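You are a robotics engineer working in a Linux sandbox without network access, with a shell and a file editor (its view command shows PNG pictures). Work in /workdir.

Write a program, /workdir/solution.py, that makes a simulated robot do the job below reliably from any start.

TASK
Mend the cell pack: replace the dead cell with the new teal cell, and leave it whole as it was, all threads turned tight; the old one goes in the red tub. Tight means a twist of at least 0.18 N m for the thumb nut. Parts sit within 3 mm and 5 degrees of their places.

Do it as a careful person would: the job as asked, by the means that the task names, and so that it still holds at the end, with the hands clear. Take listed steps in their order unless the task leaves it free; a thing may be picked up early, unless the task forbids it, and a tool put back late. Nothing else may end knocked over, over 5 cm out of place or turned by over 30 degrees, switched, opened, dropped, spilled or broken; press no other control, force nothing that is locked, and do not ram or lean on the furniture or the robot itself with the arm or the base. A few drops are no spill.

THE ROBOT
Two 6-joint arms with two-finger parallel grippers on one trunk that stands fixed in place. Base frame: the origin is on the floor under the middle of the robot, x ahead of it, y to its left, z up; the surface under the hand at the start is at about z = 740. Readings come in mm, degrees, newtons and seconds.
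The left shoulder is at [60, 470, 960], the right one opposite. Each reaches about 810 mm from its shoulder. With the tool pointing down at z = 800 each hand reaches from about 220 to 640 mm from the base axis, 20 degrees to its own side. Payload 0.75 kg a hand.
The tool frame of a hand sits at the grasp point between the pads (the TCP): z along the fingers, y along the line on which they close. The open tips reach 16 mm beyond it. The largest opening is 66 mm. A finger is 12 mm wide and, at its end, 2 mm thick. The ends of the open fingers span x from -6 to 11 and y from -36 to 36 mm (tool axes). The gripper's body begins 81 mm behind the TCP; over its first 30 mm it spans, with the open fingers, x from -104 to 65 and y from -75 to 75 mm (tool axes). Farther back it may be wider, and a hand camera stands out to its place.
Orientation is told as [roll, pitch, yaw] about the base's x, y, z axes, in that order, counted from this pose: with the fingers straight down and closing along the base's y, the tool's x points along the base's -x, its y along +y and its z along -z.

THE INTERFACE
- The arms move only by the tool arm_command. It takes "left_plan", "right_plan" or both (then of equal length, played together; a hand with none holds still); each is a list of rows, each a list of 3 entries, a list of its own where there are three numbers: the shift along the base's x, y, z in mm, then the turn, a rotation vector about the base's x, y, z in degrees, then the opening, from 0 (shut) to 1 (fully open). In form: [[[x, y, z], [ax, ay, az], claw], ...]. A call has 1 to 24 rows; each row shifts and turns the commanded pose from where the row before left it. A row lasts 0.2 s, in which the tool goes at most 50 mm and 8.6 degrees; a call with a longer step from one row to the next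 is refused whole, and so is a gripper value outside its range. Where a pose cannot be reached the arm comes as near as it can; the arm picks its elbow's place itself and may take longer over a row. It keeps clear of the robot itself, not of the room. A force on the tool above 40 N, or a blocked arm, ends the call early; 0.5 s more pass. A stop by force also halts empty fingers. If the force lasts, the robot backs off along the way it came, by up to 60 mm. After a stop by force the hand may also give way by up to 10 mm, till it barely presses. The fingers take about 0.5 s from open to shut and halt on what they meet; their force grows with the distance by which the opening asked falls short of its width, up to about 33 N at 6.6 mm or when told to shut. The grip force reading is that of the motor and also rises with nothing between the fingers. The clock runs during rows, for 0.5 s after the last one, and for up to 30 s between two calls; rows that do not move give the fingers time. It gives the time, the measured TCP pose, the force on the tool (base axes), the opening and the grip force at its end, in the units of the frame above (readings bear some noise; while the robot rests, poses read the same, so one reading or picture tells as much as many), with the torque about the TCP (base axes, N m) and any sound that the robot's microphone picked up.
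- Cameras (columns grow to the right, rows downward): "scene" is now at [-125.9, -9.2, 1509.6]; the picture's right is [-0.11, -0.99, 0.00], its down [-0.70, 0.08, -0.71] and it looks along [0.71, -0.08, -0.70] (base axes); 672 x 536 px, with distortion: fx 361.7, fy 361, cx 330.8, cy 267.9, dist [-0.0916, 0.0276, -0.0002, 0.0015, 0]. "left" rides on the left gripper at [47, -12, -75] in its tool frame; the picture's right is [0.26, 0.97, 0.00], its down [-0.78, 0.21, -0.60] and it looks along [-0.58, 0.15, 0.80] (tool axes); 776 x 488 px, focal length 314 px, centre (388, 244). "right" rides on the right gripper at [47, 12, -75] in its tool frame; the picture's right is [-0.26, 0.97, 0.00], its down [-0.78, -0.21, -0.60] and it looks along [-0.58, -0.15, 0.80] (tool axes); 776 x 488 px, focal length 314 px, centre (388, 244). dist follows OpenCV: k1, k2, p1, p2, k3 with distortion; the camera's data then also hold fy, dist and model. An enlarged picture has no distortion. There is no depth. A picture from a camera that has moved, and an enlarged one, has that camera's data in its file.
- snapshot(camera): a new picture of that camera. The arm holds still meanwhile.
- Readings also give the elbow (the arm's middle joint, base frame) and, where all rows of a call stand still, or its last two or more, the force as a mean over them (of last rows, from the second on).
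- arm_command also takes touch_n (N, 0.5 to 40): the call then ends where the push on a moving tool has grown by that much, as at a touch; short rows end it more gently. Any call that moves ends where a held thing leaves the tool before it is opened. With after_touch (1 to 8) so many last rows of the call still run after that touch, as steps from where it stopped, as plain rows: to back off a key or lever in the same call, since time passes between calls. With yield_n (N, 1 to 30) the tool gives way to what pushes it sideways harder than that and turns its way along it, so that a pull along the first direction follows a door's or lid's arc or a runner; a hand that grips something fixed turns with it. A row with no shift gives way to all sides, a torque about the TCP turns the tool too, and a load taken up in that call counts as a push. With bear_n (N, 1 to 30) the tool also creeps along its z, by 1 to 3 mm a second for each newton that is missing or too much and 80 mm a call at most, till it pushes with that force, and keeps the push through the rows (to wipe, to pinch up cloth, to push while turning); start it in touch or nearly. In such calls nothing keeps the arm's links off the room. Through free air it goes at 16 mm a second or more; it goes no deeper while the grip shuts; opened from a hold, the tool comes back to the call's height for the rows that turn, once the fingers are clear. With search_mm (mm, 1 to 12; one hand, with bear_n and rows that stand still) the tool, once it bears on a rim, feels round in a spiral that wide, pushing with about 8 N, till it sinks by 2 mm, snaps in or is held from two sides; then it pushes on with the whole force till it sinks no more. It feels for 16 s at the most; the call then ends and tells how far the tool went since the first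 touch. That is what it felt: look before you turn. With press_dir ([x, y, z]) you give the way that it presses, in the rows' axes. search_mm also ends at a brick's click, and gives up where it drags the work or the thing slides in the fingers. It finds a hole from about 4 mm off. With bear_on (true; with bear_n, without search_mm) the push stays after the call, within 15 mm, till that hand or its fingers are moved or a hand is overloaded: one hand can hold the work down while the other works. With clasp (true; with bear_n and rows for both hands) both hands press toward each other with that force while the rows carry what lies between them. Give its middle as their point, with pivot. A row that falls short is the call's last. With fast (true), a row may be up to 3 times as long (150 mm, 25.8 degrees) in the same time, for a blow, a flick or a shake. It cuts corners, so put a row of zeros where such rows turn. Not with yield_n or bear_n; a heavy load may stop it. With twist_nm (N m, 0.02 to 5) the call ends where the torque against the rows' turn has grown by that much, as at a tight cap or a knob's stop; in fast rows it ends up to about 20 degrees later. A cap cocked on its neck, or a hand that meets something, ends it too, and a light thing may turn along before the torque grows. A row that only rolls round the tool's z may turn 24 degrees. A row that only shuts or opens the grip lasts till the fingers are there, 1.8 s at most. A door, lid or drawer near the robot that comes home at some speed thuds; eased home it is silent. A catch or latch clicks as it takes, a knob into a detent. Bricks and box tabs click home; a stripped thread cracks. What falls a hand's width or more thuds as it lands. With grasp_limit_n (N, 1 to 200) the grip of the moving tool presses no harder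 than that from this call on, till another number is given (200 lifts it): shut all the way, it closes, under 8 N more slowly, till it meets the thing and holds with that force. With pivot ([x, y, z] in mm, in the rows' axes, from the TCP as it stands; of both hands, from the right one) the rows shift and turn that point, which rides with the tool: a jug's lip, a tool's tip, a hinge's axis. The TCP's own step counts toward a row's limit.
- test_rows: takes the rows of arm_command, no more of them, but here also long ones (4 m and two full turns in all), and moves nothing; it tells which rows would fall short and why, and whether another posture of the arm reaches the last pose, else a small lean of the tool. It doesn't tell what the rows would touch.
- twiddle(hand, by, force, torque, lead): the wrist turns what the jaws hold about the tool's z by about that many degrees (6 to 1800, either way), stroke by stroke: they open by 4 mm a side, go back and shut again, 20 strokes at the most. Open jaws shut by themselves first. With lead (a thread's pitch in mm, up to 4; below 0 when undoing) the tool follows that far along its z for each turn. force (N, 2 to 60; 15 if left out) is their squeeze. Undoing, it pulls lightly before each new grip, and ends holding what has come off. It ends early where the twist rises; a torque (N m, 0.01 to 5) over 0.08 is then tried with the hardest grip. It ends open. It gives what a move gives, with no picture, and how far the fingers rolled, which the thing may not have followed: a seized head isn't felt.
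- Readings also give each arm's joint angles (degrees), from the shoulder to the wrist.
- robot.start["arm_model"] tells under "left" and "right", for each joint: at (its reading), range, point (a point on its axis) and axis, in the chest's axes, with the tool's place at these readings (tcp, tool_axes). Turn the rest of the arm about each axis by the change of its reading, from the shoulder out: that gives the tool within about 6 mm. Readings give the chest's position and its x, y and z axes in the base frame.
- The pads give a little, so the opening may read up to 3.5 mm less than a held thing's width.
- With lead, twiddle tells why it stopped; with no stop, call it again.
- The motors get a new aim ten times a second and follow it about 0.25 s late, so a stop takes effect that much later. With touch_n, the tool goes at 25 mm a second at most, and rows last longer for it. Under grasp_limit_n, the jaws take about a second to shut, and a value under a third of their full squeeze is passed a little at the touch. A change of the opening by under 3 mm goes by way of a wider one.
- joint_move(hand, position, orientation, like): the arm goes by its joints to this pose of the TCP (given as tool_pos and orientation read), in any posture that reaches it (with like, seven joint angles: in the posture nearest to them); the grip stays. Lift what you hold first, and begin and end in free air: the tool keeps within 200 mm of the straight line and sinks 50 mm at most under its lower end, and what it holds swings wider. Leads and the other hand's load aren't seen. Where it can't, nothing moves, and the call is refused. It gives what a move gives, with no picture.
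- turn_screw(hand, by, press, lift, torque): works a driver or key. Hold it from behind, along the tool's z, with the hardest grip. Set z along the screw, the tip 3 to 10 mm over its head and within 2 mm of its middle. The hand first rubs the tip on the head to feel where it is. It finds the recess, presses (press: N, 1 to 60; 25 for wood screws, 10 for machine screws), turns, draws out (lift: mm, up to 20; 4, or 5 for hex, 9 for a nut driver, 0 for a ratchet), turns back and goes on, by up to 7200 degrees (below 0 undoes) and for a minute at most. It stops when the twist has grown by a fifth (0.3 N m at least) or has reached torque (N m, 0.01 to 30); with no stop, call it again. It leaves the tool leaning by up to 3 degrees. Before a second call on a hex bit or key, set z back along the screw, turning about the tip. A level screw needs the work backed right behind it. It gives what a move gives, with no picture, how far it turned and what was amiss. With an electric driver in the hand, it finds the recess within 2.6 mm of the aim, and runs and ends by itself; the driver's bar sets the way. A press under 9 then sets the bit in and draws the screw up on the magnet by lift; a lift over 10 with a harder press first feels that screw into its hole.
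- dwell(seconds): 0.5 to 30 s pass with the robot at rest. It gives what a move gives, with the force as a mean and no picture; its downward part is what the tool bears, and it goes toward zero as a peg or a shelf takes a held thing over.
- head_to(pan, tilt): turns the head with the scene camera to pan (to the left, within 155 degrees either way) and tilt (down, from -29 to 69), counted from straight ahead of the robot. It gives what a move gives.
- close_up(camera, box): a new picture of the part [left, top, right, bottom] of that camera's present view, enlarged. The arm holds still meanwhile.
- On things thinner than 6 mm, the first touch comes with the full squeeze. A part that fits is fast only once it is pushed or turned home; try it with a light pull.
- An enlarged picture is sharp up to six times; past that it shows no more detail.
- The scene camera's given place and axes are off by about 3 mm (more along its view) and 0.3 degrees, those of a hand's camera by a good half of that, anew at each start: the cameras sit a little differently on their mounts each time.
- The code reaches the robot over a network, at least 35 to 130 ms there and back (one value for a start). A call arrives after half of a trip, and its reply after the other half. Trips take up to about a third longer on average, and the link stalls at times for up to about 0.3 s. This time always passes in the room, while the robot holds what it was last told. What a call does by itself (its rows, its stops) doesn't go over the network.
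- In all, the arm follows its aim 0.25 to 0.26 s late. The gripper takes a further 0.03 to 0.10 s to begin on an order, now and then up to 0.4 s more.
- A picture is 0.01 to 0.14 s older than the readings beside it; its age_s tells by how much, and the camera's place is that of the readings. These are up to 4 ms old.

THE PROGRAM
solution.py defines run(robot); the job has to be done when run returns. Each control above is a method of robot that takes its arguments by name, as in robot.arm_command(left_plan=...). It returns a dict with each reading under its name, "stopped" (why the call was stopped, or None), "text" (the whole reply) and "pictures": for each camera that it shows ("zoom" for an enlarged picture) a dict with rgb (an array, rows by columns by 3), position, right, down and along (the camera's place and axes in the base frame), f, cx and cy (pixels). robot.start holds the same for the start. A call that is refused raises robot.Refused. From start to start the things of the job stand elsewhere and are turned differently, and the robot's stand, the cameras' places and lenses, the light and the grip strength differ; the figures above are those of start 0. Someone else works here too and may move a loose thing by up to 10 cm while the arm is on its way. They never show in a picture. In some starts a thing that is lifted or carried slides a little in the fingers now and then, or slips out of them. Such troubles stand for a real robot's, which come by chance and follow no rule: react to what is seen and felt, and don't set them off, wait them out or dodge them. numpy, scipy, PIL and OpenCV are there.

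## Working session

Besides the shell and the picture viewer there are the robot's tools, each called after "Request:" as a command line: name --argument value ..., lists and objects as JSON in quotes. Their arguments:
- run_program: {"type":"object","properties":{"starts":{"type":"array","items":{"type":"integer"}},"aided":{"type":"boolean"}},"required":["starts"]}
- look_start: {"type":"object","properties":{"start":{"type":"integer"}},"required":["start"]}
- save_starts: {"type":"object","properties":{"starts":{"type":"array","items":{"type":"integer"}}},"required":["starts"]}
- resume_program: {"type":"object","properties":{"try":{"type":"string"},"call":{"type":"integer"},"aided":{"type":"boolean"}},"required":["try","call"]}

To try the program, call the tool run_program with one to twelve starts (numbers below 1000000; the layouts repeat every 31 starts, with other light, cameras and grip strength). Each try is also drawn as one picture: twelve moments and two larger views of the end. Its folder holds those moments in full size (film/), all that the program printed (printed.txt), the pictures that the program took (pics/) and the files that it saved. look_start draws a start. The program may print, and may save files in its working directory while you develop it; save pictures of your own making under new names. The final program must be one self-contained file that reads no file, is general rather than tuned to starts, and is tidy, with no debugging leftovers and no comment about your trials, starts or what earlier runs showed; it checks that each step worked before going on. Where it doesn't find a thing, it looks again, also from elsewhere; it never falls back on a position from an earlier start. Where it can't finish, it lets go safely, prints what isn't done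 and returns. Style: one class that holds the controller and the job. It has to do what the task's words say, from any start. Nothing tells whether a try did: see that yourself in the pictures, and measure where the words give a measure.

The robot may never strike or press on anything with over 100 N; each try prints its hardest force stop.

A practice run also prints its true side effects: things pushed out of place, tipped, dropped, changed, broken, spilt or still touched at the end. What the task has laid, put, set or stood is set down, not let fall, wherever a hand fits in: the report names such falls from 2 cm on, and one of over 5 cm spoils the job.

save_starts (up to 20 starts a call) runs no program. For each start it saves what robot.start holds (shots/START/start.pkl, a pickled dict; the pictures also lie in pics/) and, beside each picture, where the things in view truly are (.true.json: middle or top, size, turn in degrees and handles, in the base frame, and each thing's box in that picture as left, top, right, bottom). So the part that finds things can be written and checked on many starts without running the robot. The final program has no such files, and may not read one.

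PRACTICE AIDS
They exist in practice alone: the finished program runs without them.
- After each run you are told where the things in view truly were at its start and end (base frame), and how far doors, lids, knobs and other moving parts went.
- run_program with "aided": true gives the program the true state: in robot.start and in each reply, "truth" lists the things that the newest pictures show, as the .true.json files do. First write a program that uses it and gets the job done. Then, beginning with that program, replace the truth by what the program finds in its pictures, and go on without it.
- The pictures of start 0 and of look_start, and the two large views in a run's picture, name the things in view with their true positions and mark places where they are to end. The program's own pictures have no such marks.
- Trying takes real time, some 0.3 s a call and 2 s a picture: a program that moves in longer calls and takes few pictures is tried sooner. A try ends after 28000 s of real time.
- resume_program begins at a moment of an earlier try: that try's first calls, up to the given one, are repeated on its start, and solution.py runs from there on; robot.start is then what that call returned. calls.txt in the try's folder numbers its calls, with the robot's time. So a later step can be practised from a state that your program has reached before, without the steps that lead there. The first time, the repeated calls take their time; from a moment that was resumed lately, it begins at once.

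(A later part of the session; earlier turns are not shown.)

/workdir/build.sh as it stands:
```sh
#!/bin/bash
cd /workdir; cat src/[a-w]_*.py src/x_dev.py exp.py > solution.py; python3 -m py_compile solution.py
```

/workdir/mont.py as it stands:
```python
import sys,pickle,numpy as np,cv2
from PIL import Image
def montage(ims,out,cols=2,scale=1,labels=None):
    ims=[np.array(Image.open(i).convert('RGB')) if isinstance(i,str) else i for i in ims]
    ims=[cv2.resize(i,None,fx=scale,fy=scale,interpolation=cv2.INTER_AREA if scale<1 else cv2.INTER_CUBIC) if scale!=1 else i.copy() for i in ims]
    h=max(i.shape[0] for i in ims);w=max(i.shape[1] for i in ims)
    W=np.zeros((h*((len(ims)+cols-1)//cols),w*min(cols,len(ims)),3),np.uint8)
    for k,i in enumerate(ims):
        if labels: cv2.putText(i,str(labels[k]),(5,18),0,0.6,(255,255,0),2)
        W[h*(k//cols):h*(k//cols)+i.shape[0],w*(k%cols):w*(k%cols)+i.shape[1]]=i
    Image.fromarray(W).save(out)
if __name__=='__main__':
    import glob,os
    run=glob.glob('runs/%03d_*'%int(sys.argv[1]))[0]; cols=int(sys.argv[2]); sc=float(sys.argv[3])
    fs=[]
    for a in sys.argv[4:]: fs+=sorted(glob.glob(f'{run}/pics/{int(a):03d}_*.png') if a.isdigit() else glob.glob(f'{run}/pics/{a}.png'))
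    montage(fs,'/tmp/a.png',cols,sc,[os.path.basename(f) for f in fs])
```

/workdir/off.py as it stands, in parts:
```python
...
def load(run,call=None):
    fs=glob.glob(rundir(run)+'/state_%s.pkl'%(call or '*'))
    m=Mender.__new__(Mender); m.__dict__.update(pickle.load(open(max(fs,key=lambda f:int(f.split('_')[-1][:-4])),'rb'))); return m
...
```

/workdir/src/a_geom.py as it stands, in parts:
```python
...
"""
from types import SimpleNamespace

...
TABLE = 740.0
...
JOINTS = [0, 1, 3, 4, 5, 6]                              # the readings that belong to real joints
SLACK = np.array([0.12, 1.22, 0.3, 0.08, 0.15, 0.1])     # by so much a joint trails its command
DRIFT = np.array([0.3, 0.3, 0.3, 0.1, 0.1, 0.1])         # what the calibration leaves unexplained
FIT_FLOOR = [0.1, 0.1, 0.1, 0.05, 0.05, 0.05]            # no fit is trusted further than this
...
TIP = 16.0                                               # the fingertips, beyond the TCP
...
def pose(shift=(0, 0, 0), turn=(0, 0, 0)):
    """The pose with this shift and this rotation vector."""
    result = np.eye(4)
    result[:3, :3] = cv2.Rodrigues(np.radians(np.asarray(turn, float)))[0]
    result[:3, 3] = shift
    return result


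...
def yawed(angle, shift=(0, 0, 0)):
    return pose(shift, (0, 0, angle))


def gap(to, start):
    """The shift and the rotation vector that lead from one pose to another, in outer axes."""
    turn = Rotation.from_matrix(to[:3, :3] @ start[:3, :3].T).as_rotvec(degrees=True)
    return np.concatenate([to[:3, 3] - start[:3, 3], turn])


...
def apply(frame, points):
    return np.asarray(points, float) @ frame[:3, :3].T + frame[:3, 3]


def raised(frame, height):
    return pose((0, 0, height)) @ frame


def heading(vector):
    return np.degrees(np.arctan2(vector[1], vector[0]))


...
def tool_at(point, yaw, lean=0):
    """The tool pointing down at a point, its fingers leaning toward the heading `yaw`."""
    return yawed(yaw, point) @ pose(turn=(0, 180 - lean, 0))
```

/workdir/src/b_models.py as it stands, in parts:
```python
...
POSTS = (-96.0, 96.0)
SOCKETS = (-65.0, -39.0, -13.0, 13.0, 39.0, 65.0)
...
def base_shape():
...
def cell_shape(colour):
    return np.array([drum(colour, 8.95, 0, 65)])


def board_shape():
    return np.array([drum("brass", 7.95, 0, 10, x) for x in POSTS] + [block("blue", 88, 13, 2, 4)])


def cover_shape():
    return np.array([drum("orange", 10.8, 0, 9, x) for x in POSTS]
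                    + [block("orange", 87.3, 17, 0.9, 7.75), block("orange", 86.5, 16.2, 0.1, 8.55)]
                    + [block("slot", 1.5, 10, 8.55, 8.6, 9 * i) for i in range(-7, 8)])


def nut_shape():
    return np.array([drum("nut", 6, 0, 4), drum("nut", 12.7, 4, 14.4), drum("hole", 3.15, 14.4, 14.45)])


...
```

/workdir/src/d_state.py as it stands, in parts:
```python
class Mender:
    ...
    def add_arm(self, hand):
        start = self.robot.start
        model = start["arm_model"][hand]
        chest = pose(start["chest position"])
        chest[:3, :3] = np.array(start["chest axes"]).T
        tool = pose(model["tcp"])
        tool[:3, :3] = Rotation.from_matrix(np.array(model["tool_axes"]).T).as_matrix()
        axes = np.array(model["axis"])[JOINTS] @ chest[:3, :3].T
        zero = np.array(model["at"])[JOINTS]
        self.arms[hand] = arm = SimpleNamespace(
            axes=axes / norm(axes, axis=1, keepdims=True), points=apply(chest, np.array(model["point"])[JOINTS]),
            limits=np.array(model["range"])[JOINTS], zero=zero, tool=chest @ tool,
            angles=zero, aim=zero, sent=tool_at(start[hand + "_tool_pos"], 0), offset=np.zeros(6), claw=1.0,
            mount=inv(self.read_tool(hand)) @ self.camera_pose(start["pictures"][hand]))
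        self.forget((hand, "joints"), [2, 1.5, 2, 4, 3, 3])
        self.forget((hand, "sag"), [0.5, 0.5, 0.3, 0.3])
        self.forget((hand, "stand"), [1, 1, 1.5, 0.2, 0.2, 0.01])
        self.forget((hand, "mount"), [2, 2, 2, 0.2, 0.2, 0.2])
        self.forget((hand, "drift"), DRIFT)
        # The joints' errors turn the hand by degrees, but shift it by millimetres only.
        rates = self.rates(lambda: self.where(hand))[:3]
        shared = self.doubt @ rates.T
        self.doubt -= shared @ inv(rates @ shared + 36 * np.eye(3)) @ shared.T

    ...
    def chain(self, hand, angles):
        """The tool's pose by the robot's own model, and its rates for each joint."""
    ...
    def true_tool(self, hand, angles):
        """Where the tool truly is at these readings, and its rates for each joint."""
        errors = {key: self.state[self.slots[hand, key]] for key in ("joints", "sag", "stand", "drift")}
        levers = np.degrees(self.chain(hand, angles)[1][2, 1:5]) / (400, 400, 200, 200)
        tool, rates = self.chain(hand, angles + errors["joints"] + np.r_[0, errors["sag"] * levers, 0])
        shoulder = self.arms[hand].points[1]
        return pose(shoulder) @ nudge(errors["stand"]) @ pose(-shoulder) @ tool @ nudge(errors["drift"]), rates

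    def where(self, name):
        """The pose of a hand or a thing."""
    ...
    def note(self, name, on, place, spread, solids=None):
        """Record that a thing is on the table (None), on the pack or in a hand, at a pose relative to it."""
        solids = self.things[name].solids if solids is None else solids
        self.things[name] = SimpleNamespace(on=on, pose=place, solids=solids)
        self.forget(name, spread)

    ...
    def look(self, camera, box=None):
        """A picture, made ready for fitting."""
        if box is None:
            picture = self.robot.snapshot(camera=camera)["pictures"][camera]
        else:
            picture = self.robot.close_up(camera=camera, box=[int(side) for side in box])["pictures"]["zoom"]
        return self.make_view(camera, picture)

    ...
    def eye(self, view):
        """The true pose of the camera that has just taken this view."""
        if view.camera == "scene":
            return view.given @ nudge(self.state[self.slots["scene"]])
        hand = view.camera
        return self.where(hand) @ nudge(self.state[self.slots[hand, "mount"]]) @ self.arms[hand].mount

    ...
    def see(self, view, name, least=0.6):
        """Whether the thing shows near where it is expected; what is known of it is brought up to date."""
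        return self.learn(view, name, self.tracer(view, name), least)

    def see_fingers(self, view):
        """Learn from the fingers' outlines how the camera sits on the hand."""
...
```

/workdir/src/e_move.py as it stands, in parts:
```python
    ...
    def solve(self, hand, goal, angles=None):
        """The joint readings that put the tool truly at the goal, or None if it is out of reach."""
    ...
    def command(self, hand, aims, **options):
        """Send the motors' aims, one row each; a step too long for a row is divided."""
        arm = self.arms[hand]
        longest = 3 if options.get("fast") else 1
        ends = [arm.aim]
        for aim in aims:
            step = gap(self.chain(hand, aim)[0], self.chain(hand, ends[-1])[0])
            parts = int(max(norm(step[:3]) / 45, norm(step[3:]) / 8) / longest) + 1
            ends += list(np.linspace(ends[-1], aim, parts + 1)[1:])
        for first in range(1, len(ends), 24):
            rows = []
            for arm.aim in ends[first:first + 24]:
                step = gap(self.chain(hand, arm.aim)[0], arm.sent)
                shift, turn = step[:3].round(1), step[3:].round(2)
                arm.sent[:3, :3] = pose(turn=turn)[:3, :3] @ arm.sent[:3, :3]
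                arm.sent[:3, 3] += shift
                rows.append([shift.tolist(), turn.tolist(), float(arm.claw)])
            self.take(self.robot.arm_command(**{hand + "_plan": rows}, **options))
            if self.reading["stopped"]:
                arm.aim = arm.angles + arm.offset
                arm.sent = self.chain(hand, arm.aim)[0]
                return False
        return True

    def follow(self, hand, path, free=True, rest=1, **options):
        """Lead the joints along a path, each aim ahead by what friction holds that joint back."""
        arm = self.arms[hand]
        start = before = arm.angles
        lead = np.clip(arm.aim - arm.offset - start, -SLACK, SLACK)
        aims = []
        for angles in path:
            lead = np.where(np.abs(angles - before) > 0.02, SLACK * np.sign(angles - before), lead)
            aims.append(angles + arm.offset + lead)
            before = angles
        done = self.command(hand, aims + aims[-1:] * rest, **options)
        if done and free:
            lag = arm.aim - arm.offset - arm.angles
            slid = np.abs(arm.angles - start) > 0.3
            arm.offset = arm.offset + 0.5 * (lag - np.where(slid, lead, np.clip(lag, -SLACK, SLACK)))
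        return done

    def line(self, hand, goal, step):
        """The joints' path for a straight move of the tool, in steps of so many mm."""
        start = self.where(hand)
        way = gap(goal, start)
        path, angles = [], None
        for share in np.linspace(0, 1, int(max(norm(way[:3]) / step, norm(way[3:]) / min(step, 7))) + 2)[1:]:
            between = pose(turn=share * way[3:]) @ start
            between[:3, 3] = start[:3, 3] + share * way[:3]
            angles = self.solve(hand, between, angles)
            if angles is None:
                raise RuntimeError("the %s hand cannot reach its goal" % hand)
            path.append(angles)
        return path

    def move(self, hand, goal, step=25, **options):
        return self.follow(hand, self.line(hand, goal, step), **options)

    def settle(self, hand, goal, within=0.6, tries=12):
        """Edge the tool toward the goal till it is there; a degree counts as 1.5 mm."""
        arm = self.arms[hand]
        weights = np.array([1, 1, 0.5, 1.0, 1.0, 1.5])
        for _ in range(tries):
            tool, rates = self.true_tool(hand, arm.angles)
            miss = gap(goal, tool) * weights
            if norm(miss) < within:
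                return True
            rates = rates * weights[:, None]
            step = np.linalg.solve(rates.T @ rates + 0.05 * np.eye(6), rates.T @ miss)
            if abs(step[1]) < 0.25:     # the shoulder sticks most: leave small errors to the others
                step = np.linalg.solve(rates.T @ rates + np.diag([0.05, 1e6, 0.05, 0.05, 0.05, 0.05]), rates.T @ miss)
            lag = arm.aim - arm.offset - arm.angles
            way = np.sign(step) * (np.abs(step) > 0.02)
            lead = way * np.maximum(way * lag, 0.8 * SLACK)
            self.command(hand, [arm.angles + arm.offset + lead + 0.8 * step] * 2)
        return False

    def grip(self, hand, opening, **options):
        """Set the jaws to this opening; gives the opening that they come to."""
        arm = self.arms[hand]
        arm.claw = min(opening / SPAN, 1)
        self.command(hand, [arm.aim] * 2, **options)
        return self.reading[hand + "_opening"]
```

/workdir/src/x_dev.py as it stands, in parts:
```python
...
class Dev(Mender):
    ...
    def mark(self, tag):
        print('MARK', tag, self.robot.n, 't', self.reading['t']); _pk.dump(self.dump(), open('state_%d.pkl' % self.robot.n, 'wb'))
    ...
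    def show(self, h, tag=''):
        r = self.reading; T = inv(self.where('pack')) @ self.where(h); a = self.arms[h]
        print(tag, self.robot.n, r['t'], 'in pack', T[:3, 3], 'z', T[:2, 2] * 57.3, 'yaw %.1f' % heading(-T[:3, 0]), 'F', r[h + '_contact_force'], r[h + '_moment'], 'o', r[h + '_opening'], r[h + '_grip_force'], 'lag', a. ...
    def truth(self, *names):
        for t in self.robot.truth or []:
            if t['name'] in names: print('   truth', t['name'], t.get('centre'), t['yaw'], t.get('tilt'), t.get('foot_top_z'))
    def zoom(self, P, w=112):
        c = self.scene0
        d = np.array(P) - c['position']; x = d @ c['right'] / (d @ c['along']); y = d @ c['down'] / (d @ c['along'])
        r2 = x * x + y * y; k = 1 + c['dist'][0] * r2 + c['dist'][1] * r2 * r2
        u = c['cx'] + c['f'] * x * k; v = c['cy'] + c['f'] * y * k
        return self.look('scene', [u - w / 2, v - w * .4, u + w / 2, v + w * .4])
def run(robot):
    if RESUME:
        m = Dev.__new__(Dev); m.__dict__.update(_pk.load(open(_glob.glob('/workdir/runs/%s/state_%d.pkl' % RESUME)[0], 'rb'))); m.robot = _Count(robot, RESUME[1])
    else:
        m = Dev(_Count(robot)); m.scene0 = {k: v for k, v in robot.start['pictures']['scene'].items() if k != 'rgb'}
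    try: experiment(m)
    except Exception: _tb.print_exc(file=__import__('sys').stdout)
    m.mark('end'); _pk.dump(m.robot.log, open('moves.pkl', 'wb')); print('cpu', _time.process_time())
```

```bash
cd /workdir && python3 - <<'EOF'
s=open('src/e_move.py').read()
a=s.index("    def follow("); b=s.index("    def line(")
s=s[:a]+'''    def trailing(self, hand, angles):
        """By how much the joints trail their aims: the steady part, and the part that opposes their way."""
        reach = -np.degrees(self.chain(hand, angles)[1][2, 1]) / 400
        shoulder = np.eye(6)[1]
        return self.arms[hand].offset - 1.25 * reach * shoulder, SLACK + 0.85 * reach * shoulder

    def lag(self, hand):
        arm = self.arms[hand]
        return arm.aim - self.trailing(hand, arm.angles)[0] - arm.angles

    def follow(self, hand, path, free=True, **options):
        """Lead the joints along a path, each aim ahead by what friction holds that joint back."""
        arm = self.arms[hand]
        start = before = arm.angles
        slack = self.trailing(hand, start)[1]
        lead, aims = np.clip(self.lag(hand), -slack, slack), []
        for angles in path:
            steady, slack = self.trailing(hand, angles)
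            lead = np.where(np.abs(angles - before) > 0.02, slack * np.sign(angles - before), lead)
            aims.append(angles + steady + lead)
            before = angles
        done = self.command(hand, aims + aims[-1:], **options)
        if done and free:
            lag, slid = self.lag(hand), np.abs(arm.angles - start) > 0.4
            arm.offset = arm.offset + 0.25 * np.clip(lag - lead, -1, 1) * slid
        return done

'''+s[b:]
a=s.index("    def settle("); b=s.index("    def grip(")
s=s[:a]+'''    def settle(self, hand, goal, within=0.8, tries=12, beyond=TIP):
        """Edge the tool toward the goal till a point so far beyond the TCP is there; a degree counts as a mm.

        A joint that breaks loose stops a little at random, so only those move that do more good than harm.
        """
        arm = self.arms[hand]
        weights = np.array([1, 1, 0.5, 1, 1, 1.5])
        for left in range(tries, -1, -1):
            tool, rates = self.true_tool(hand, arm.angles)
            miss = gap(goal @ pose((0, 0, beyond)), tool @ pose((0, 0, beyond))) * weights
            if norm(miss) < within * (1.5 - 0.5 * left / tries) or not left:
                return norm(miss) < 1.5 * within
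            rates[:3] += np.cross(np.radians(rates[3:].T), beyond * tool[:3, 2]).T
            rates *= weights[:, None]
            steps = [np.linalg.solve((rates * use).T @ (rates * use) + 0.02 * np.eye(6), (rates * use).T @ miss)
                     for use in itertools.product((1, 0), repeat=6) if any(use)]
            step = min(steps, key=lambda s: np.hypot(norm(miss - rates @ s), norm(rates * SCATTER * (s != 0))))
            steady, slack = self.trailing(hand, arm.angles)
            way = np.sign(step)
            aim = arm.angles + steady + step + way * slack
            run_up = aim - way * (np.abs(step) < 0.4) * (2 * slack + np.abs(step) + 0.6)
            start = arm.angles
            self.command(hand, [run_up] * 2 + [aim] * 2)
            arm.offset = arm.offset + 0.15 * np.clip(start + step - arm.angles, -1, 1) * (way != 0)

'''+s[b:]
s=s.replace("arm.aim = arm.angles + arm.offset\n","arm.aim = arm.angles + self.trailing(hand, arm.angles)[0]\n")
s+='''
    def roll(self, hand, to):
        """Turn the last joint alone, to this angle; a larger one is anticlockwise as seen from above."""
        arm = self.arms[hand]
        self.command(hand, [np.r_[arm.aim[:5], to + arm.offset[5]]] * 2, fast=True)
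'''
open('src/e_move.py','w').write(s)
s=open('src/a_geom.py').read()
s=s.replace("SLACK = np.array([0.12, 1.22, 0.3, 0.08, 0.15, 0.1])     # by so much a joint trails its command\n","SLACK = np.array([0.18, 0.15, 0.48, 0.12, 0.2, 0.2])     # by so much a joint trails its command\nSCATTER = np.array([0.1, 0.15, 0.2, 0.12, 0.15, 0.15])   # and by so much it stops at random\n")
s=s.replace("from types import","import itertools\nfrom types import")
open('src/a_geom.py','w').write(s)
s=open('src/d_state.py').read()
s=s.replace('sent=tool_at(start[hand + "_tool_pos"], 0),','sent=raised(tool_at(start[hand + "_tool_pos"], 0), 10),')
open('src/d_state.py','w').write(s)
s=open('src/x_dev.py').read()
s=s.replace("a.aim - a.offset - a.angles","self.lag(h)")
s=s.replace("def run(robot):","""def aided_init(m):
    b=[t for t in m.robot.start['truth'] if t['name']=='cell pack base'][0]
    m.note('pack',None,yawed(b['yaw'],b['centre'][:2]+[TABLE]),[3,3,.01,.01,.01,1],base_shape())
    tiny=[.01]*6
    for i,x in enumerate(SOCKETS): m.note('cell %d'%i,'pack',pose((x,0,13)),tiny,cell_shape('brown' if i==3 else 'teal'))
    m.note('board','pack',pose((0,0,78)),tiny,board_shape()); m.note('cover','pack',pose((0,0,88)),tiny,cover_shape())
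    for i,x in enumerate(POSTS): m.note('nut %d'%i,'pack',pose((x,0,97)),tiny,nut_shape())
    h='left'
    m.move('right',tool_at((290,-330,1070),0))
    m.move(h,tool_at((300,400,1070),0))
    m.see(m.zoom(apply(m.where('pack'),(0,0,50))),'pack')
    for p,y in (((0,-35,175),90),((60,0,160),180),((0,-35,160),90),((-60,0,160),0)):
        m.move(h,m.where('pack')@tool_at(p,y))
        v=m.look(h); m.see_fingers(v); m.see(v,'pack')
    m.mark('calibrated')
def run(robot):""")
open('src/x_dev.py','w').write(s)
EOF
cat > exp.py <<'EOF'
RESUME=None
def experiment(m):
    aided_init(m)
    h='left'; a=m.arms[h]
    g=m.where('pack')@tool_at((-96,0,145),90); m.move(h,g); m.settle(h,g,1.0); m.see(m.look(h),'pack')
    m.grip(h,40)
    g=m.where('pack')@tool_at((-96,0,117),90); m.move(h,g,8); m.settle(h,g); m.show(h)
    m.mark('at nut')
    P=apply(m.where('pack'),(-96,0,100)); z=0
    for i in range(16):
        m.roll(h,-150); m.show(h,'back')
        T=inv(m.where('pack'))@m.where(h); g=m.where('pack')@tool_at((-96,0,116.5+z*.8),heading(-T[:3,0])); m.settle(h,g,1.2)
        m.mark('stroke %d'%i)
        m.grip(h,0); m.show(h,'grip')
        m.roll(h,150); m.show(h,'turned'); z+=300/360
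        m.zoom(P,60); m.truth('thumb nut')
        if i>7:
            g=m.where(h); m.move(h,raised(g,6),3,free=False); m.show(h,'pull')
            if m.where(h)[2,3]-g[2,3]>3: break
            m.move(h,raised(g,-1),3,free=False)
        m.grip(h,38); m.show(h,'open')
    m.move(h,raised(m.where(h),20),5); m.zoom(P,60); m.look(h)
EOF
./build.sh
```

```text
(no output)
```

Request:
run_program --starts '[5]' --aided true

```text
start 5: the program ran to its end; ended at 48 s after 28 calls; force stops 0; side effects: pack nut is still touched; picture: runs/015_start5/film.png
truly, at the start (base frame, mm): cell pack base middle [475.0, 215.0, 794.0], turned -106.0 degrees; teal cell middle [494.0, 278.0, 785.0], turned -106.0 degrees; teal cell middle [486.0, 253.0, 785.0], turned -106.0 degrees; teal cell middle [479.0, 228.0, 785.0], turned -106.0 degrees; teal cell middle [639.0, 115.0, 772.0], turned 174.0 degrees; teal cell middle [464.0, 178.0, 785.0], turned -106.0 degrees; teal cell middle [457.0, 153.0, 785.0], turned -106.0 degrees; cell spacer middle [475.0, 215.0, 805.0], turned -106.0 degrees; charge board middle [475.0, 216.0, 823.0], turned -106.0 degrees; pack cover middle [475.0, 215.0, 832.0], turned -106.0 degrees; thumb nut middle [502.0, 308.0, 844.0], turned -106.0 degrees; thumb nut middle [449.0, 123.0, 844.0], turned -106.0 degrees; dead cell middle [472.0, 203.0, 785.0], turned -106.0 degrees; red tub top [432.0, -28.0, 744.0], turned -90.0 degrees; reject tub middle [432.0, -28.0, 757.0], turned -90.0 degrees; cell holder middle [587.0, -28.0, 750.0], turned -90.0 degrees
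truly, at the end (base frame, mm): cell pack base middle [475.0, 215.0, 794.0], turned -106.0 degrees; teal cell middle [494.0, 278.0, 785.0], turned -106.0 degrees; teal cell middle [486.0, 253.0, 785.0], turned -106.0 degrees; teal cell middle [479.0, 228.0, 785.0], turned -106.0 degrees; teal cell middle [639.0, 115.0, 772.0], turned 174.0 degrees; teal cell middle [465.0, 178.0, 785.0], turned -106.0 degrees; teal cell middle [457.0, 153.0, 785.0], turned -106.0 degrees; cell spacer middle [475.0, 215.0, 805.0], turned -106.0 degrees; charge board middle [475.0, 216.0, 823.0], turned -106.0 degrees; pack cover middle [475.0, 215.0, 832.0], turned -106.0 degrees; thumb nut middle [502.0, 308.0, 844.0], turned -106.0 degrees; thumb nut middle [449.0, 123.0, 844.0], turned -106.0 degrees; dead cell middle [472.0, 203.0, 785.0], turned -106.0 degrees; red tub top [432.0, -28.0, 744.0], turned -90.0 degrees; leaflet middle [786.0, 323.0, 873.0], turned -96.0 degrees; turbine cover middle [577.0, 615.0, 751.0], turned 0.0 degrees
6 -2.14 -1.55  0.07  0.01  0.01] 0.1s
  fit 5 left pack 599 0.94 [17.71 -8.4   1.13 -1.75 -6.33  3.12] 0.3s
  fit 7 left left 120 1.00 [-0.   -0.01 -0.06  0.03  0.    0.02] 0.0s
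  fit 7 left pack 526 0.89 [-0.63 -1.71 -0.05 -0.13  0.09  0.12] 0.2s
  fit 9 left left 104 0.87 [0.02 0.02 0.01 0.01 0.01 0.01] 0.0s
  fit 9 left pack 624 0.95 [ 0.06  0.1  -0.31 -0.04  0.02 -0.03] 0.2s
  fit 11 left left 117 0.97 [ 0.02 -0.02  0.    0.01  0.01  0.  ] 0.0s
  fit 11 left pack 578 0.92 [ 0.51 -0.88 -0.57 -0.16  0.14 -0.  ] 0.2s
MARK calibrated 11 t 22.1
  settle 12 8 True [0.49 0.06 2.64 0.1  0.05 0.03] [ 0.18  0.33 -0.39  0.24  0.6   0.07]
  fit 21 left pack 503 0.95 [-0.63  0.26 -0.56 -0.05  0.07 -0.02] 0.2s
  settle 23 2 True [-0.1   1.24 -0.06  0.05  0.16  0.14] [ 0.53  0.12  0.67 -0.19  0.06 -0.07]
 25 44.0 in pack [-95.74  -0.47 116.33] z [-0.2 -0. ] yaw 90.1 F [0.4, 0.2, -0.6] [0.03, 0.24, 0.0] o 40.1 0.1 lag [-0.02 -0.02  0.04 -0.   -0.34  0.  ]
MARK at nut 25 t 44.0
back 26 46.2 in pack [-95.31  -0.78 116.98] z [-0.07 -0.23] yaw -61.8 F [-5.3, 1.2, -0.7] [-0.02, 0.06, 0.03] o 40.1 0.0 lag [-0.01  0.01  0.16 -0.19 -0.63 -0.19]
  settle 26 0 True [ 0.95  0.44 -0.48 -0.13 -0.21  0.  ] [ 0.95  0.44 -0.48 -0.13 -0.21  0.  ]
MARK stroke 0 26 t 46.2
grip 27 47.5 in pack [-95.73  -0.79 117.09] z [-0.09 -0.24] yaw -62.1 F [-1.5, 0.2, 0.3] [0.12, 0.01, 0.06] o 24.4 33.6 lag [ 0.03  0.02  0.17 -0.16 -0.65  0.17]
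Traceback (most recent call last):
  File "solution.py", line 782, in run
    try: experiment(m)
         ~~~~~~~~~~^^^
  File "solution.py", line 799, in experiment
    m.roll(h,150); m.show(h,'turned'); z+=300/360
    ~~~~~~^^^^^^^
  File "solution.py", line 696, in roll
    self.command(hand, [np.r_[arm.aim[:5], to + arm.offset[5]]] * 2, fast=True)
    ~~~~~~~~~~~~^^^^^^^^^^^^^^^^^^^^^^^^^^^^^^^^^^^^^^^^^^^^^^^^^^^^^^^^^^^^^^^
  File "solution.py", line 743, in command
    r = Mender.command(self, hand, aims, **o); a = self.arms[hand]
  File "solution.py", line 609, in command
    self.take(self.robot.arm_command(**{hand + "_plan": rows}, **options))
              ~~~~~~~~~~~~~~~~~~~~~~^^^^^^^^^^^^^^^^^^^^^^^^^^^^^^^^^^^^^
  File "solution.py", line 708, in g
    r = f(**kw)
Refused: row 1 steps farther than a row can; nothing moved
MARK end 28 t 47.5
cpu 4.467528757
```

```bash
cd /workdir; grep -v -e MARK -e '^open' -e '123.0' runs/015_start5/printed.txt | sed 's/ in pack//; s/  */ /g' | cut -c1-165
```

```text
 fit 3 scene pack 1201 0.87 [-1.67 0.32 -5.8 -0.31 -0.15 -0.49] 0.5s
 fit 5 left left 104 0.87 [ 1.16 -2.14 -1.55 0.07 0.01 0.01] 0.1s
 fit 5 left pack 599 0.94 [17.71 -8.4 1.13 -1.75 -6.33 3.12] 0.3s
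 fit 7 left left 120 1.00 [-0. -0.01 -0.06 0.03 0. 0.02] 0.0s
 fit 7 left pack 526 0.89 [-0.63 -1.71 -0.05 -0.13 0.09 0.12] 0.2s
 fit 9 left left 104 0.87 [0.02 0.02 0.01 0.01 0.01 0.01] 0.0s
 fit 9 left pack 624 0.95 [ 0.06 0.1 -0.31 -0.04 0.02 -0.03] 0.2s
 fit 11 left left 117 0.97 [ 0.02 -0.02 0. 0.01 0.01 0. ] 0.0s
 fit 11 left pack 578 0.92 [ 0.51 -0.88 -0.57 -0.16 0.14 -0. ] 0.2s
 settle 12 8 True [0.49 0.06 2.64 0.1 0.05 0.03] [ 0.18 0.33 -0.39 0.24 0.6 0.07]
 fit 21 left pack 503 0.95 [-0.63 0.26 -0.56 -0.05 0.07 -0.02] 0.2s
 settle 23 2 True [-0.1 1.24 -0.06 0.05 0.16 0.14] [ 0.53 0.12 0.67 -0.19 0.06 -0.07]
 25 44.0 [-95.74 -0.47 116.33] z [-0.2 -0. ] yaw 90.1 F [0.4, 0.2, -0.6] [0.03, 0.24, 0.0] o 40.1 0.1 lag [-0.02 -0.02 0.04 -0. -0.34 0. ]
back 26 46.2 [-95.31 -0.78 116.98] z [-0.07 -0.23] yaw -61.8 F [-5.3, 1.2, -0.7] [-0.02, 0.06, 0.03] o 40.1 0.0 lag [-0.01 0.01 0.16 -0.19 -0.63 -0.19]
 settle 26 0 True [ 0.95 0.44 -0.48 -0.13 -0.21 0. ] [ 0.95 0.44 -0.48 -0.13 -0.21 0. ]
grip 27 47.5 [-95.73 -0.79 117.09] z [-0.09 -0.24] yaw -62.1 F [-1.5, 0.2, 0.3] [0.12, 0.01, 0.06] o 24.4 33.6 lag [ 0.03 0.02 0.17 -0.16 -0.65 0.17]
Traceback (most recent call last):
 File "solution.py", line 782, in run
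 try: experiment(m)
 ~~~~~~~~~~^^^
 File "solution.py", line 799, in experiment
 m.roll(h,150); m.show(h,'turned'); z+=300/360
 ~~~~~~^^^^^^^
 File "solution.py", line 696, in roll
 self.command(hand, [np.r_[arm.aim[:5], to + arm.offset[5]]] * 2, fast=True)
 ~~~~~~~~~~~~^^^^^^^^^^^^^^^^^^^^^^^^^^^^^^^^^^^^^^^^^^^^^^^^^^^^^^^^^^^^^^^
 File "solution.py", line 743, in command
 r = Mender.command(self, hand, aims, **o); a = self.arms[hand]
 File "solution.py", line 609, in command
 self.take(self.robot.arm_command(**{hand + "_plan": rows}, **options))
 ~~~~~~~~~~~~~~~~~~~~~~^^^^^^^^^^^^^^^^^^^^^^^^^^^^^^^^^^^^^
 File "solution.py", line 708, in g
 r = f(**kw)
Refused: row 1 steps farther than a row can; nothing moved
cpu 4.467528757
```

```bash
cd /workdir && python3 - <<'EOF'
s=open('src/e_move.py').read()
s=s.replace("parts = int(max(norm(step[:3]) / 45, norm(step[3:]) / 8) / longest) + 1","parts = int(max(norm(step[:3]) / 45, norm(step[3:]) / 8, abs(aim[5] - ends[-1][5]) / 8) / longest) + 1")
open('src/e_move.py','w').write(s)
s=open('src/x_dev.py').read()
s=s.replace("def run(robot):\n","def run(robot):\n    import sys; out=sys.stdout; sys.stdout=open('log.txt','w',buffering=1)\n")
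s=s.replace("except Exception: _tb.print_exc(file=__import__('sys').stdout)","except Exception as e: _tb.print_exc(file=sys.stdout); print('EXC',repr(e),file=out)")
s+="    sys.stdout.close(); sys.stdout=out\n"
open('src/x_dev.py','w').write(s)
s=open('exp.py').read()
s=s.replace("RESUME=None","RESUME=('015_start5',25)").replace("    aided_init(m)\n","")
a=s.index("    g=m.where('pack')@tool_at((-96,0,145)"); b=s.index("    P=apply")
open('exp.py','w').write(s[:a]+s[b:])
EOF
cat > lg <<'EOF'
#!/bin/bash
# lg RUN[_startK] [grep -v patterns]
d=$(ls -d /workdir/runs/$(printf %03d ${1%%_*})_start$([[ $1 == *_* ]] && echo ${1##*_} || echo '*') | head -1)
sed 's/ in pack//; s/  */ /g; s/\[ /[/g; s/ \]/]/g' $d/log.txt | cut -c1-${W:-170}
EOF
chmod +x lg; ./build.sh
```

```text
(no output)
```

Request:
resume_program --try "015_start5" --call 25 --aided true

```text
start 5: the program ran to its end; ended at 178 s after 81 calls; force stops 0; side effects: pack nut is still touched; picture: runs/016_start5/film.png
truly, at the start (base frame, mm): cell pack base middle [475.0, 215.0, 794.0], turned -106.0 degrees; teal cell middle [494.0, 278.0, 785.0], turned -106.0 degrees; teal cell middle [486.0, 253.0, 785.0], turned -106.0 degrees; teal cell middle [479.0, 228.0, 785.0], turned -106.0 degrees; teal cell middle [639.0, 115.0, 772.0], turned 174.0 degrees; teal cell middle [464.0, 178.0, 785.0], turned -106.0 degrees; teal cell middle [457.0, 153.0, 785.0], turned -106.0 degrees; cell spacer middle [475.0, 215.0, 805.0], turned -106.0 degrees; charge board middle [475.0, 216.0, 823.0], turned -106.0 degrees; pack cover middle [475.0, 215.0, 832.0], turned -106.0 degrees; thumb nut middle [502.0, 308.0, 844.0], turned -106.0 degrees; thumb nut middle [449.0, 123.0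, 844.0], turned -106.0 degrees; dead cell middle [472.0, 203.0, 785.0], turned -106.0 degrees; red tub top [432.0, -28.0, 744.0], turned -90.0 degrees; reject tub middle [432.0, -28.0, 757.0], turned -90.0 degrees; cell holder middle [587.0, -28.0, 750.0], turned -90.0 degrees
truly, at the end (base frame, mm): cell pack base middle [476.0, 216.0, 794.0], turned -106.0 degrees; teal cell middle [494.0, 278.0, 785.0], turned -106.0 degrees; teal cell middle [487.0, 253.0, 785.0], turned -106.0 degrees; teal cell middle [480.0, 228.0, 785.0], turned -106.0 degrees; teal cell middle [639.0, 115.0, 772.0], turned 174.0 degrees; teal cell middle [465.0, 178.0, 785.0], turned -106.0 degrees; teal cell middle [458.0, 153.0, 785.0], turned -106.0 degrees; cell spacer middle [476.0, 216.0, 805.0], turned -106.0 degrees; charge board middle [475.0, 216.0, 823.0], turned -106.0 degrees; pack cover middle [476.0, 216.0, 832.0], turned -106.0 degrees; thumb nut middle [506.0, 308.0, 878.0], turned 65.0 degrees; thumb nut middle [449.0, 123.0, 844.0], turned -106.0 degrees; dead cell middle [472.0, 203.0, 785.0], turned -106.0 degrees; red tub top [432.0, -28.0, 744.0], turned -90.0 degrees; leaflet middle [786.0, 323.0, 873.0], turned -96.0 degrees; turbine cover middle [577.0, 615.0, 751.0], turned 0.0 degrees
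```

```bash
cd /workdir; ./lg 16 | grep -v -e '^open' -e '123.0' -e '^back' -e settle
```

```text
MARK stroke 0 26 t 46.2
grip 27 47.5 [-95.73 -0.79 116.99] z [-0.09 -0.25] yaw -62.1 F [-1.6, -0.1, -0.7] [0.17, 0.01, 0.09] o 24.4 33.0 lag [0.03 0.01 0.17 -0.16 -0.65 0.17]
turned 28 50.9 [-96.1 -0.9 117.61] z [-0.43 -0.23] yaw -122.1 F [-10.6, 3.2, -0.4] [-0.38, -0.1, -0.01] o 24.4 32.7 lag [-0.06 0.08 0.18 0.17 -0.74 -0.02]
 truth thumb nut [502.0, 308.0, 845.0] -166.0 0 [838.0, 853.0]
MARK stroke 1 33 t 58.5
grip 34 59.7 [-95.87 -0.35 119.03] z [-0.22 -0.27] yaw -61.8 F [-4.3, 1.3, 0.8] [0.1, -0.01, 0.02] o 24.3 33.1 lag [0.03 0.02 0.15 -0.17 -0.51 -0.]
turned 35 63.1 [-95.68 -0.58 119.67] z [-0.65 -0.19] yaw -122.3 F [-11.7, 4.0, 0.4] [-0.35, -0.19, -0.03] o 24.3 33.0 lag [-0.18 0.14 0.08 0.27 -0.52 -0.12]
 truth thumb nut [502.0, 308.0, 846.0] 133.0 0 [838.0, 853.0]
MARK stroke 2 47 t 80.6
grip 48 81.8 [-96.08 -0.62 118.95] z [-0.1 -0.93] yaw -61.8 F [-4.8, 1.4, 0.2] [-0.07, -0.25, -0.01] o 24.1 33.0 lag [0.01 0.01 0.05 0.02 -0.13 0.29]
turned 49 85.3 [-96.13 -0.84 119.47] z [-0.44 -0.98] yaw -122.1 F [-12.4, 4.6, -0.6] [-0.23, -0.15, 0.01] o 24.1 33.1 lag [-0.13 0.04 0.1 0.35 -0.29 -0.07]
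 truth thumb nut [502.0, 308.0, 847.0] 73.0 0 [839.0, 854.0]
MARK stroke 3 54 t 93.0
grip 55 94.3 [-96.62 0.47 119.32] z [-0.04 -1.03] yaw -61.8 F [-6.9, 4.1, 4.3] [-0.16, 0.0, -0.01] o 24.3 32.5 lag [0.06 1.13 0.18 -0.09 -0.45 0.1]
turned 56 97.7 [-95.48 0.73 119.98] z [-0.5 -0.83] yaw -122.4 F [-14.0, 4.8, 2.8] [-0.21, -0.1, -0.01] o 24.3 33.3 lag [-0.27 1.23 0.14 0.38 -0.35 0.12]
 truth thumb nut [502.0, 308.0, 848.0] 12.0 0 [840.0, 855.0]
MARK stroke 4 66 t 112.3
grip 67 113.9 [-96.84 1.4 118.19] z [-0.14 -0.53] yaw -61.4 F [-7.9, 1.9, 3.0] [-0.06, -0.03, -0.01] o 24.3 33.0 lag [0.01 0.92 0.24 0.19 -0.16 -0.01]
turned 68 117.4 [-95.34 1.31 118.56] z [-0.39 -0.5] yaw -122.3 F [-13.6, 3.4, 1.1] [0.03, -0.39, 0.02] o 24.3 32.5 lag [-0.27 0.96 0.25 0.42 -0.19 0.08]
 truth thumb nut [503.0, 308.0, 848.0] -50.0 0 [841.0, 856.0]
MARK stroke 5 78 t 132.3
grip 79 133.5 [-96.75 0.83 119.8] z [-0.01 -1.14] yaw -61.5 F [-11.2, 3.9, 2.0] [-0.17, -0.36, 0.01] o 24.3 33.1 lag [0.07 1.11 0.08 0.17 -0.13 -0.17]
turned 80 136.9 [-95.9 0.85 120.1] z [-0.27 -1.07] yaw -122.0 F [-6.4, 2.8, 4.2] [-0.13, 0.34, -0.03] o 24.3 33.0 lag [-0.14 1.15 0.07 0.41 -0.11 -0.01]
 truth thumb nut [503.0, 308.0, 849.0] -111.0 0 [842.0, 857.0]
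MARK stroke 6 86 t 146.2
grip 87 147.4 [-96.19 0.08 121.1] z [0.12 -0.36] yaw -61.0 F [-10.3, 2.2, 0.5] [0.03, -0.25, 0.04] o 24.2 33.1 lag [-0.05 1.14 0.12 0.22 0.02 -0.29]
turned 88 150.8 [-96.16 -0. 121.78] z [-0.15 -0.37] yaw -122.0 F [-4.5, 2.1, 5.5] [0.02, 0.26, -0.15] o 24.1 33.4 lag [-0.16 1.19 0.17 0.47 -0.11 0.13]
 truth thumb nut [503.0, 308.0, 850.0] -173.0 0 [843.0, 858.0]
MARK stroke 7 93 t 158.4
grip 94 159.7 [-96.28 0.11 121.69] z [0.06 -0.66] yaw -61.3 F [-1.1, 1.5, 0.0] [0.24, 0.29, -0.03] o 24.1 32.4 lag [0.01 -0.01 0.14 0.14 -0.43 -0.11]
turned 95 163.1 [-96.2 0.56 122.75] z [-0.05 -0.14] yaw -121.9 F [-9.5, 3.4, -0.8] [-0.03, -0.21, -0.01] o 24.1 32.7 lag [-0.06 0.31 -0.2 0.26 0.1 0.07]
 truth thumb nut [503.0, 308.0, 851.0] 126.0 0 [843.0, 859.0]
MARK stroke 8 99 t 169.2
grip 100 170.4 [-96.11 -0.11 122.23] z [-0.04 -0.61] yaw -61.5 F [-10.0, 2.0, 0.9] [-0.06, -0.03, 0.03] o 24.1 32.8 lag [-0.05 1.12 0.11 0.07 -0.02 -0.18]
turned 101 173.8 [-96.22 0.01 122.2] z [-0.22 -0.58] yaw -122.1 F [-10.0, 3.0, 1.5] [0.02, -0.25, -0.07] o 24.1 33.3 lag [-0.11 1.11 0.12 0.22 -0. 0.14]
 truth thumb nut [503.0, 307.0, 850.0] 64.0 0 [843.0, 858.0]
pull 103 175.4 [-96.59 1.49 129.54] z [-0.36 -0.31] yaw -121.5 F [-0.3, -0.2, -7.0] [-0.09, -0.15, 0.04] o 24.1 32.9 lag [-0.12 -1.14 -0.21 0.29 0.18 -0.51]
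MARK end 106 t 177.2
cpu 1.776997258
```

```bash
cd /workdir && for d in runs/014_* runs/016_* runs/012_* runs/011_*; do echo $d; stat -c '%y %n' $d/solution.py $d/moves.pkl $d/film.png | cut -c12-19,36-; done; stat -c '%y %n' runs/016_start5/state_* | sort| cut -c12-22,36-;  python3 mont.py 16 2 1 $(ls runs/016_start5/pics/*.png | tail -2 | xargs -n1 basename | cut -c1-3)
```

```text
runs/014_start12
13:26:25 runs/014_start12/solution.py
13:28:36 runs/014_start12/moves.pkl
00:00:00 runs/014_start12/film.png
runs/014_start16
13:26:24 runs/014_start16/solution.py
13:28:37 runs/014_start16/moves.pkl
00:00:00 runs/014_start16/film.png
runs/014_start5
13:26:25 runs/014_start5/solution.py
13:28:35 runs/014_start5/moves.pkl
00:00:00 runs/014_start5/film.png
runs/016_start5
13:30:57 runs/016_start5/solution.py
13:32:56 runs/016_start5/moves.pkl
00:00:00 runs/016_start5/film.png
runs/012_start5
13:20:27 runs/012_start5/solution.py
13:23:40 runs/012_start5/moves.pkl
00:00:00 runs/012_start5/film.png
runs/011_start5
13:14:18 runs/011_start5/solution.py
13:18:31 runs/011_start5/moves.pkl
00:00:00 runs/011_start5/film.png
13:31:15.31 runs/016_start5/state_26.pkl
13:31:26.33 runs/016_start5/state_33.pkl
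13:31:44.01 runs/016_start5/state_47.pkl
13:31:54.97 runs/016_start5/state_54.pkl
13:32:06.80 runs/016_start5/state_66.pkl
13:32:18.52 runs/016_start5/state_78.pkl
13:32:27.79 runs/016_start5/state_86.pkl
13:32:37.16 runs/016_start5/state_93.pkl
13:32:46.08 runs/016_start5/state_99.pkl
13:32:56.32 runs/016_start5/state_106.pkl
```

View /tmp/a.png

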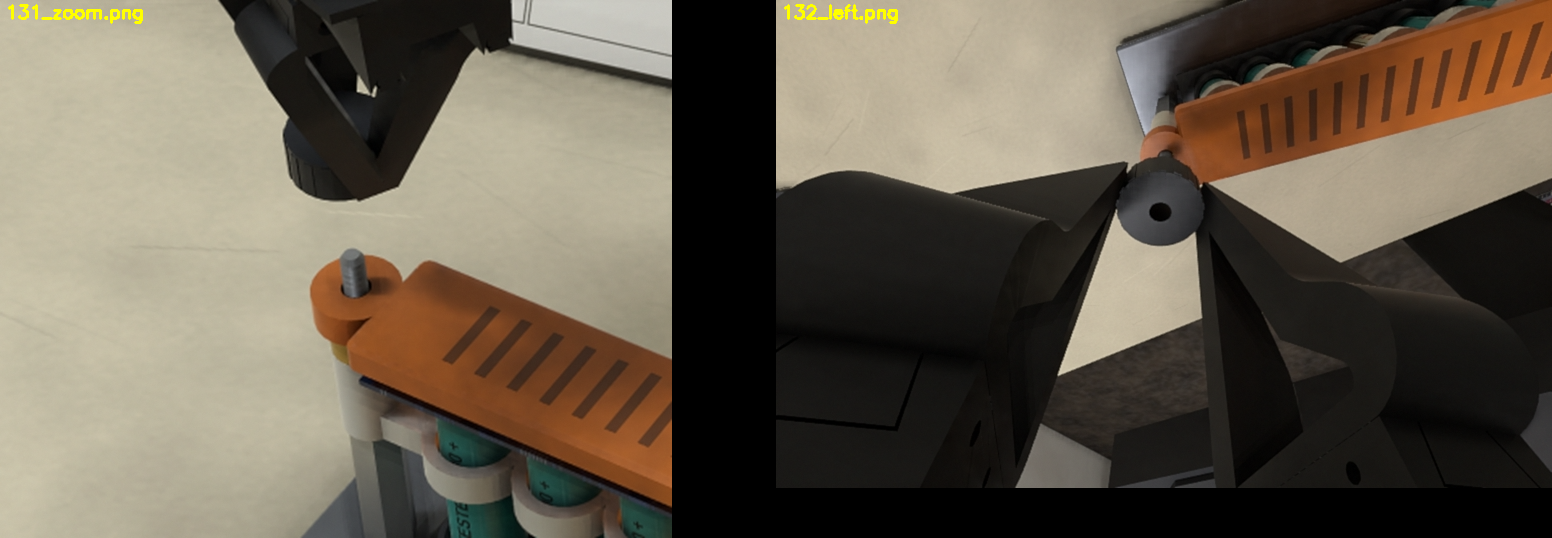

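```bash
cd /workdir && cat > t9.py <<'EOF'
import json,glob,numpy as np,cv2,pickle
from mont import montage
ims=[];H={}
for s in range(31):
    T={}
    for f in glob.glob(f'shots/{s}/pics/*.true.json'):
        d=json.load(open(f))
        for t in (d if isinstance(d,list) else d['things']):
            if 'centre' in t: T[(t['name'],tuple(t['centre']))]=t
    im=np.full((190,290,3),255,np.uint8); k=.27
    f=lambda p:(int(290-(p[1]+330)*k),int(190-(p[0]-180)*k))
    for sh in (470,-470): cv2.circle(im,f((60,sh)),int(590*k),(190,190,190))
    for t in T.values():
        n=t['name']; H.setdefault(n,set()).add(tuple(t['size']))
        if n in('cell spacer','charge board','thumb nut','dead cell') or (n=='teal cell' and t['centre'][2]>784): continue
        c={'teal cell':(0,200,200),'reject tub':(220,0,0),'pack cover':(255,140,0),'cell holder':(150,110,50),'leaflet':(0,0,255)}.get(n,(90,90,90))
        P=cv2.boxPoints((t['centre'][:2],t['size'][:2],t['yaw'])); cv2.fillPoly(im,[np.array([f(p) for p in P])],c)
    for t in T.values():
        if t['name']=='teal cell' and t['centre'][2]<784: cv2.circle(im,f(t['centre']),4,(0,200,200),-1)
    cv2.rectangle(im,(0,0),(289,189),(0,0,0)); cv2.putText(im,str(s),(3,14),0,.5,(0,0,0)); ims.append(im)
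montage(ims,'/tmp/a.png',6)
print({k:list(v)[:2] for k,v in H.items()})
EOF
python3 t9.py
```

```text
{'cell pack base': [(232.0, 80.0, 108.0)], 'teal cell': [(18.0, 18.0, 65.0)], 'cell spacer': [(208.0, 25.0, 26.0)], 'charge board': [(208.0, 29.0, 10.0)], 'pack cover': [(214.0, 34.0, 9.0)], 'thumb nut': [(25.0, 25.0, 15.0)], 'dead cell': [(18.0, 18.0, 65.0)], 'reject tub': [(124.0, 104.0, 34.0)], 'turbine casing': [(122.0, 99.0, 45.0)], 'cell holder': [(146.0, 84.0, 21.0)], 'turbine cover': [(124.0, 80.0, 22.0)], 'spacer ring': [(34.0, 34.0, 4.0)]}
```

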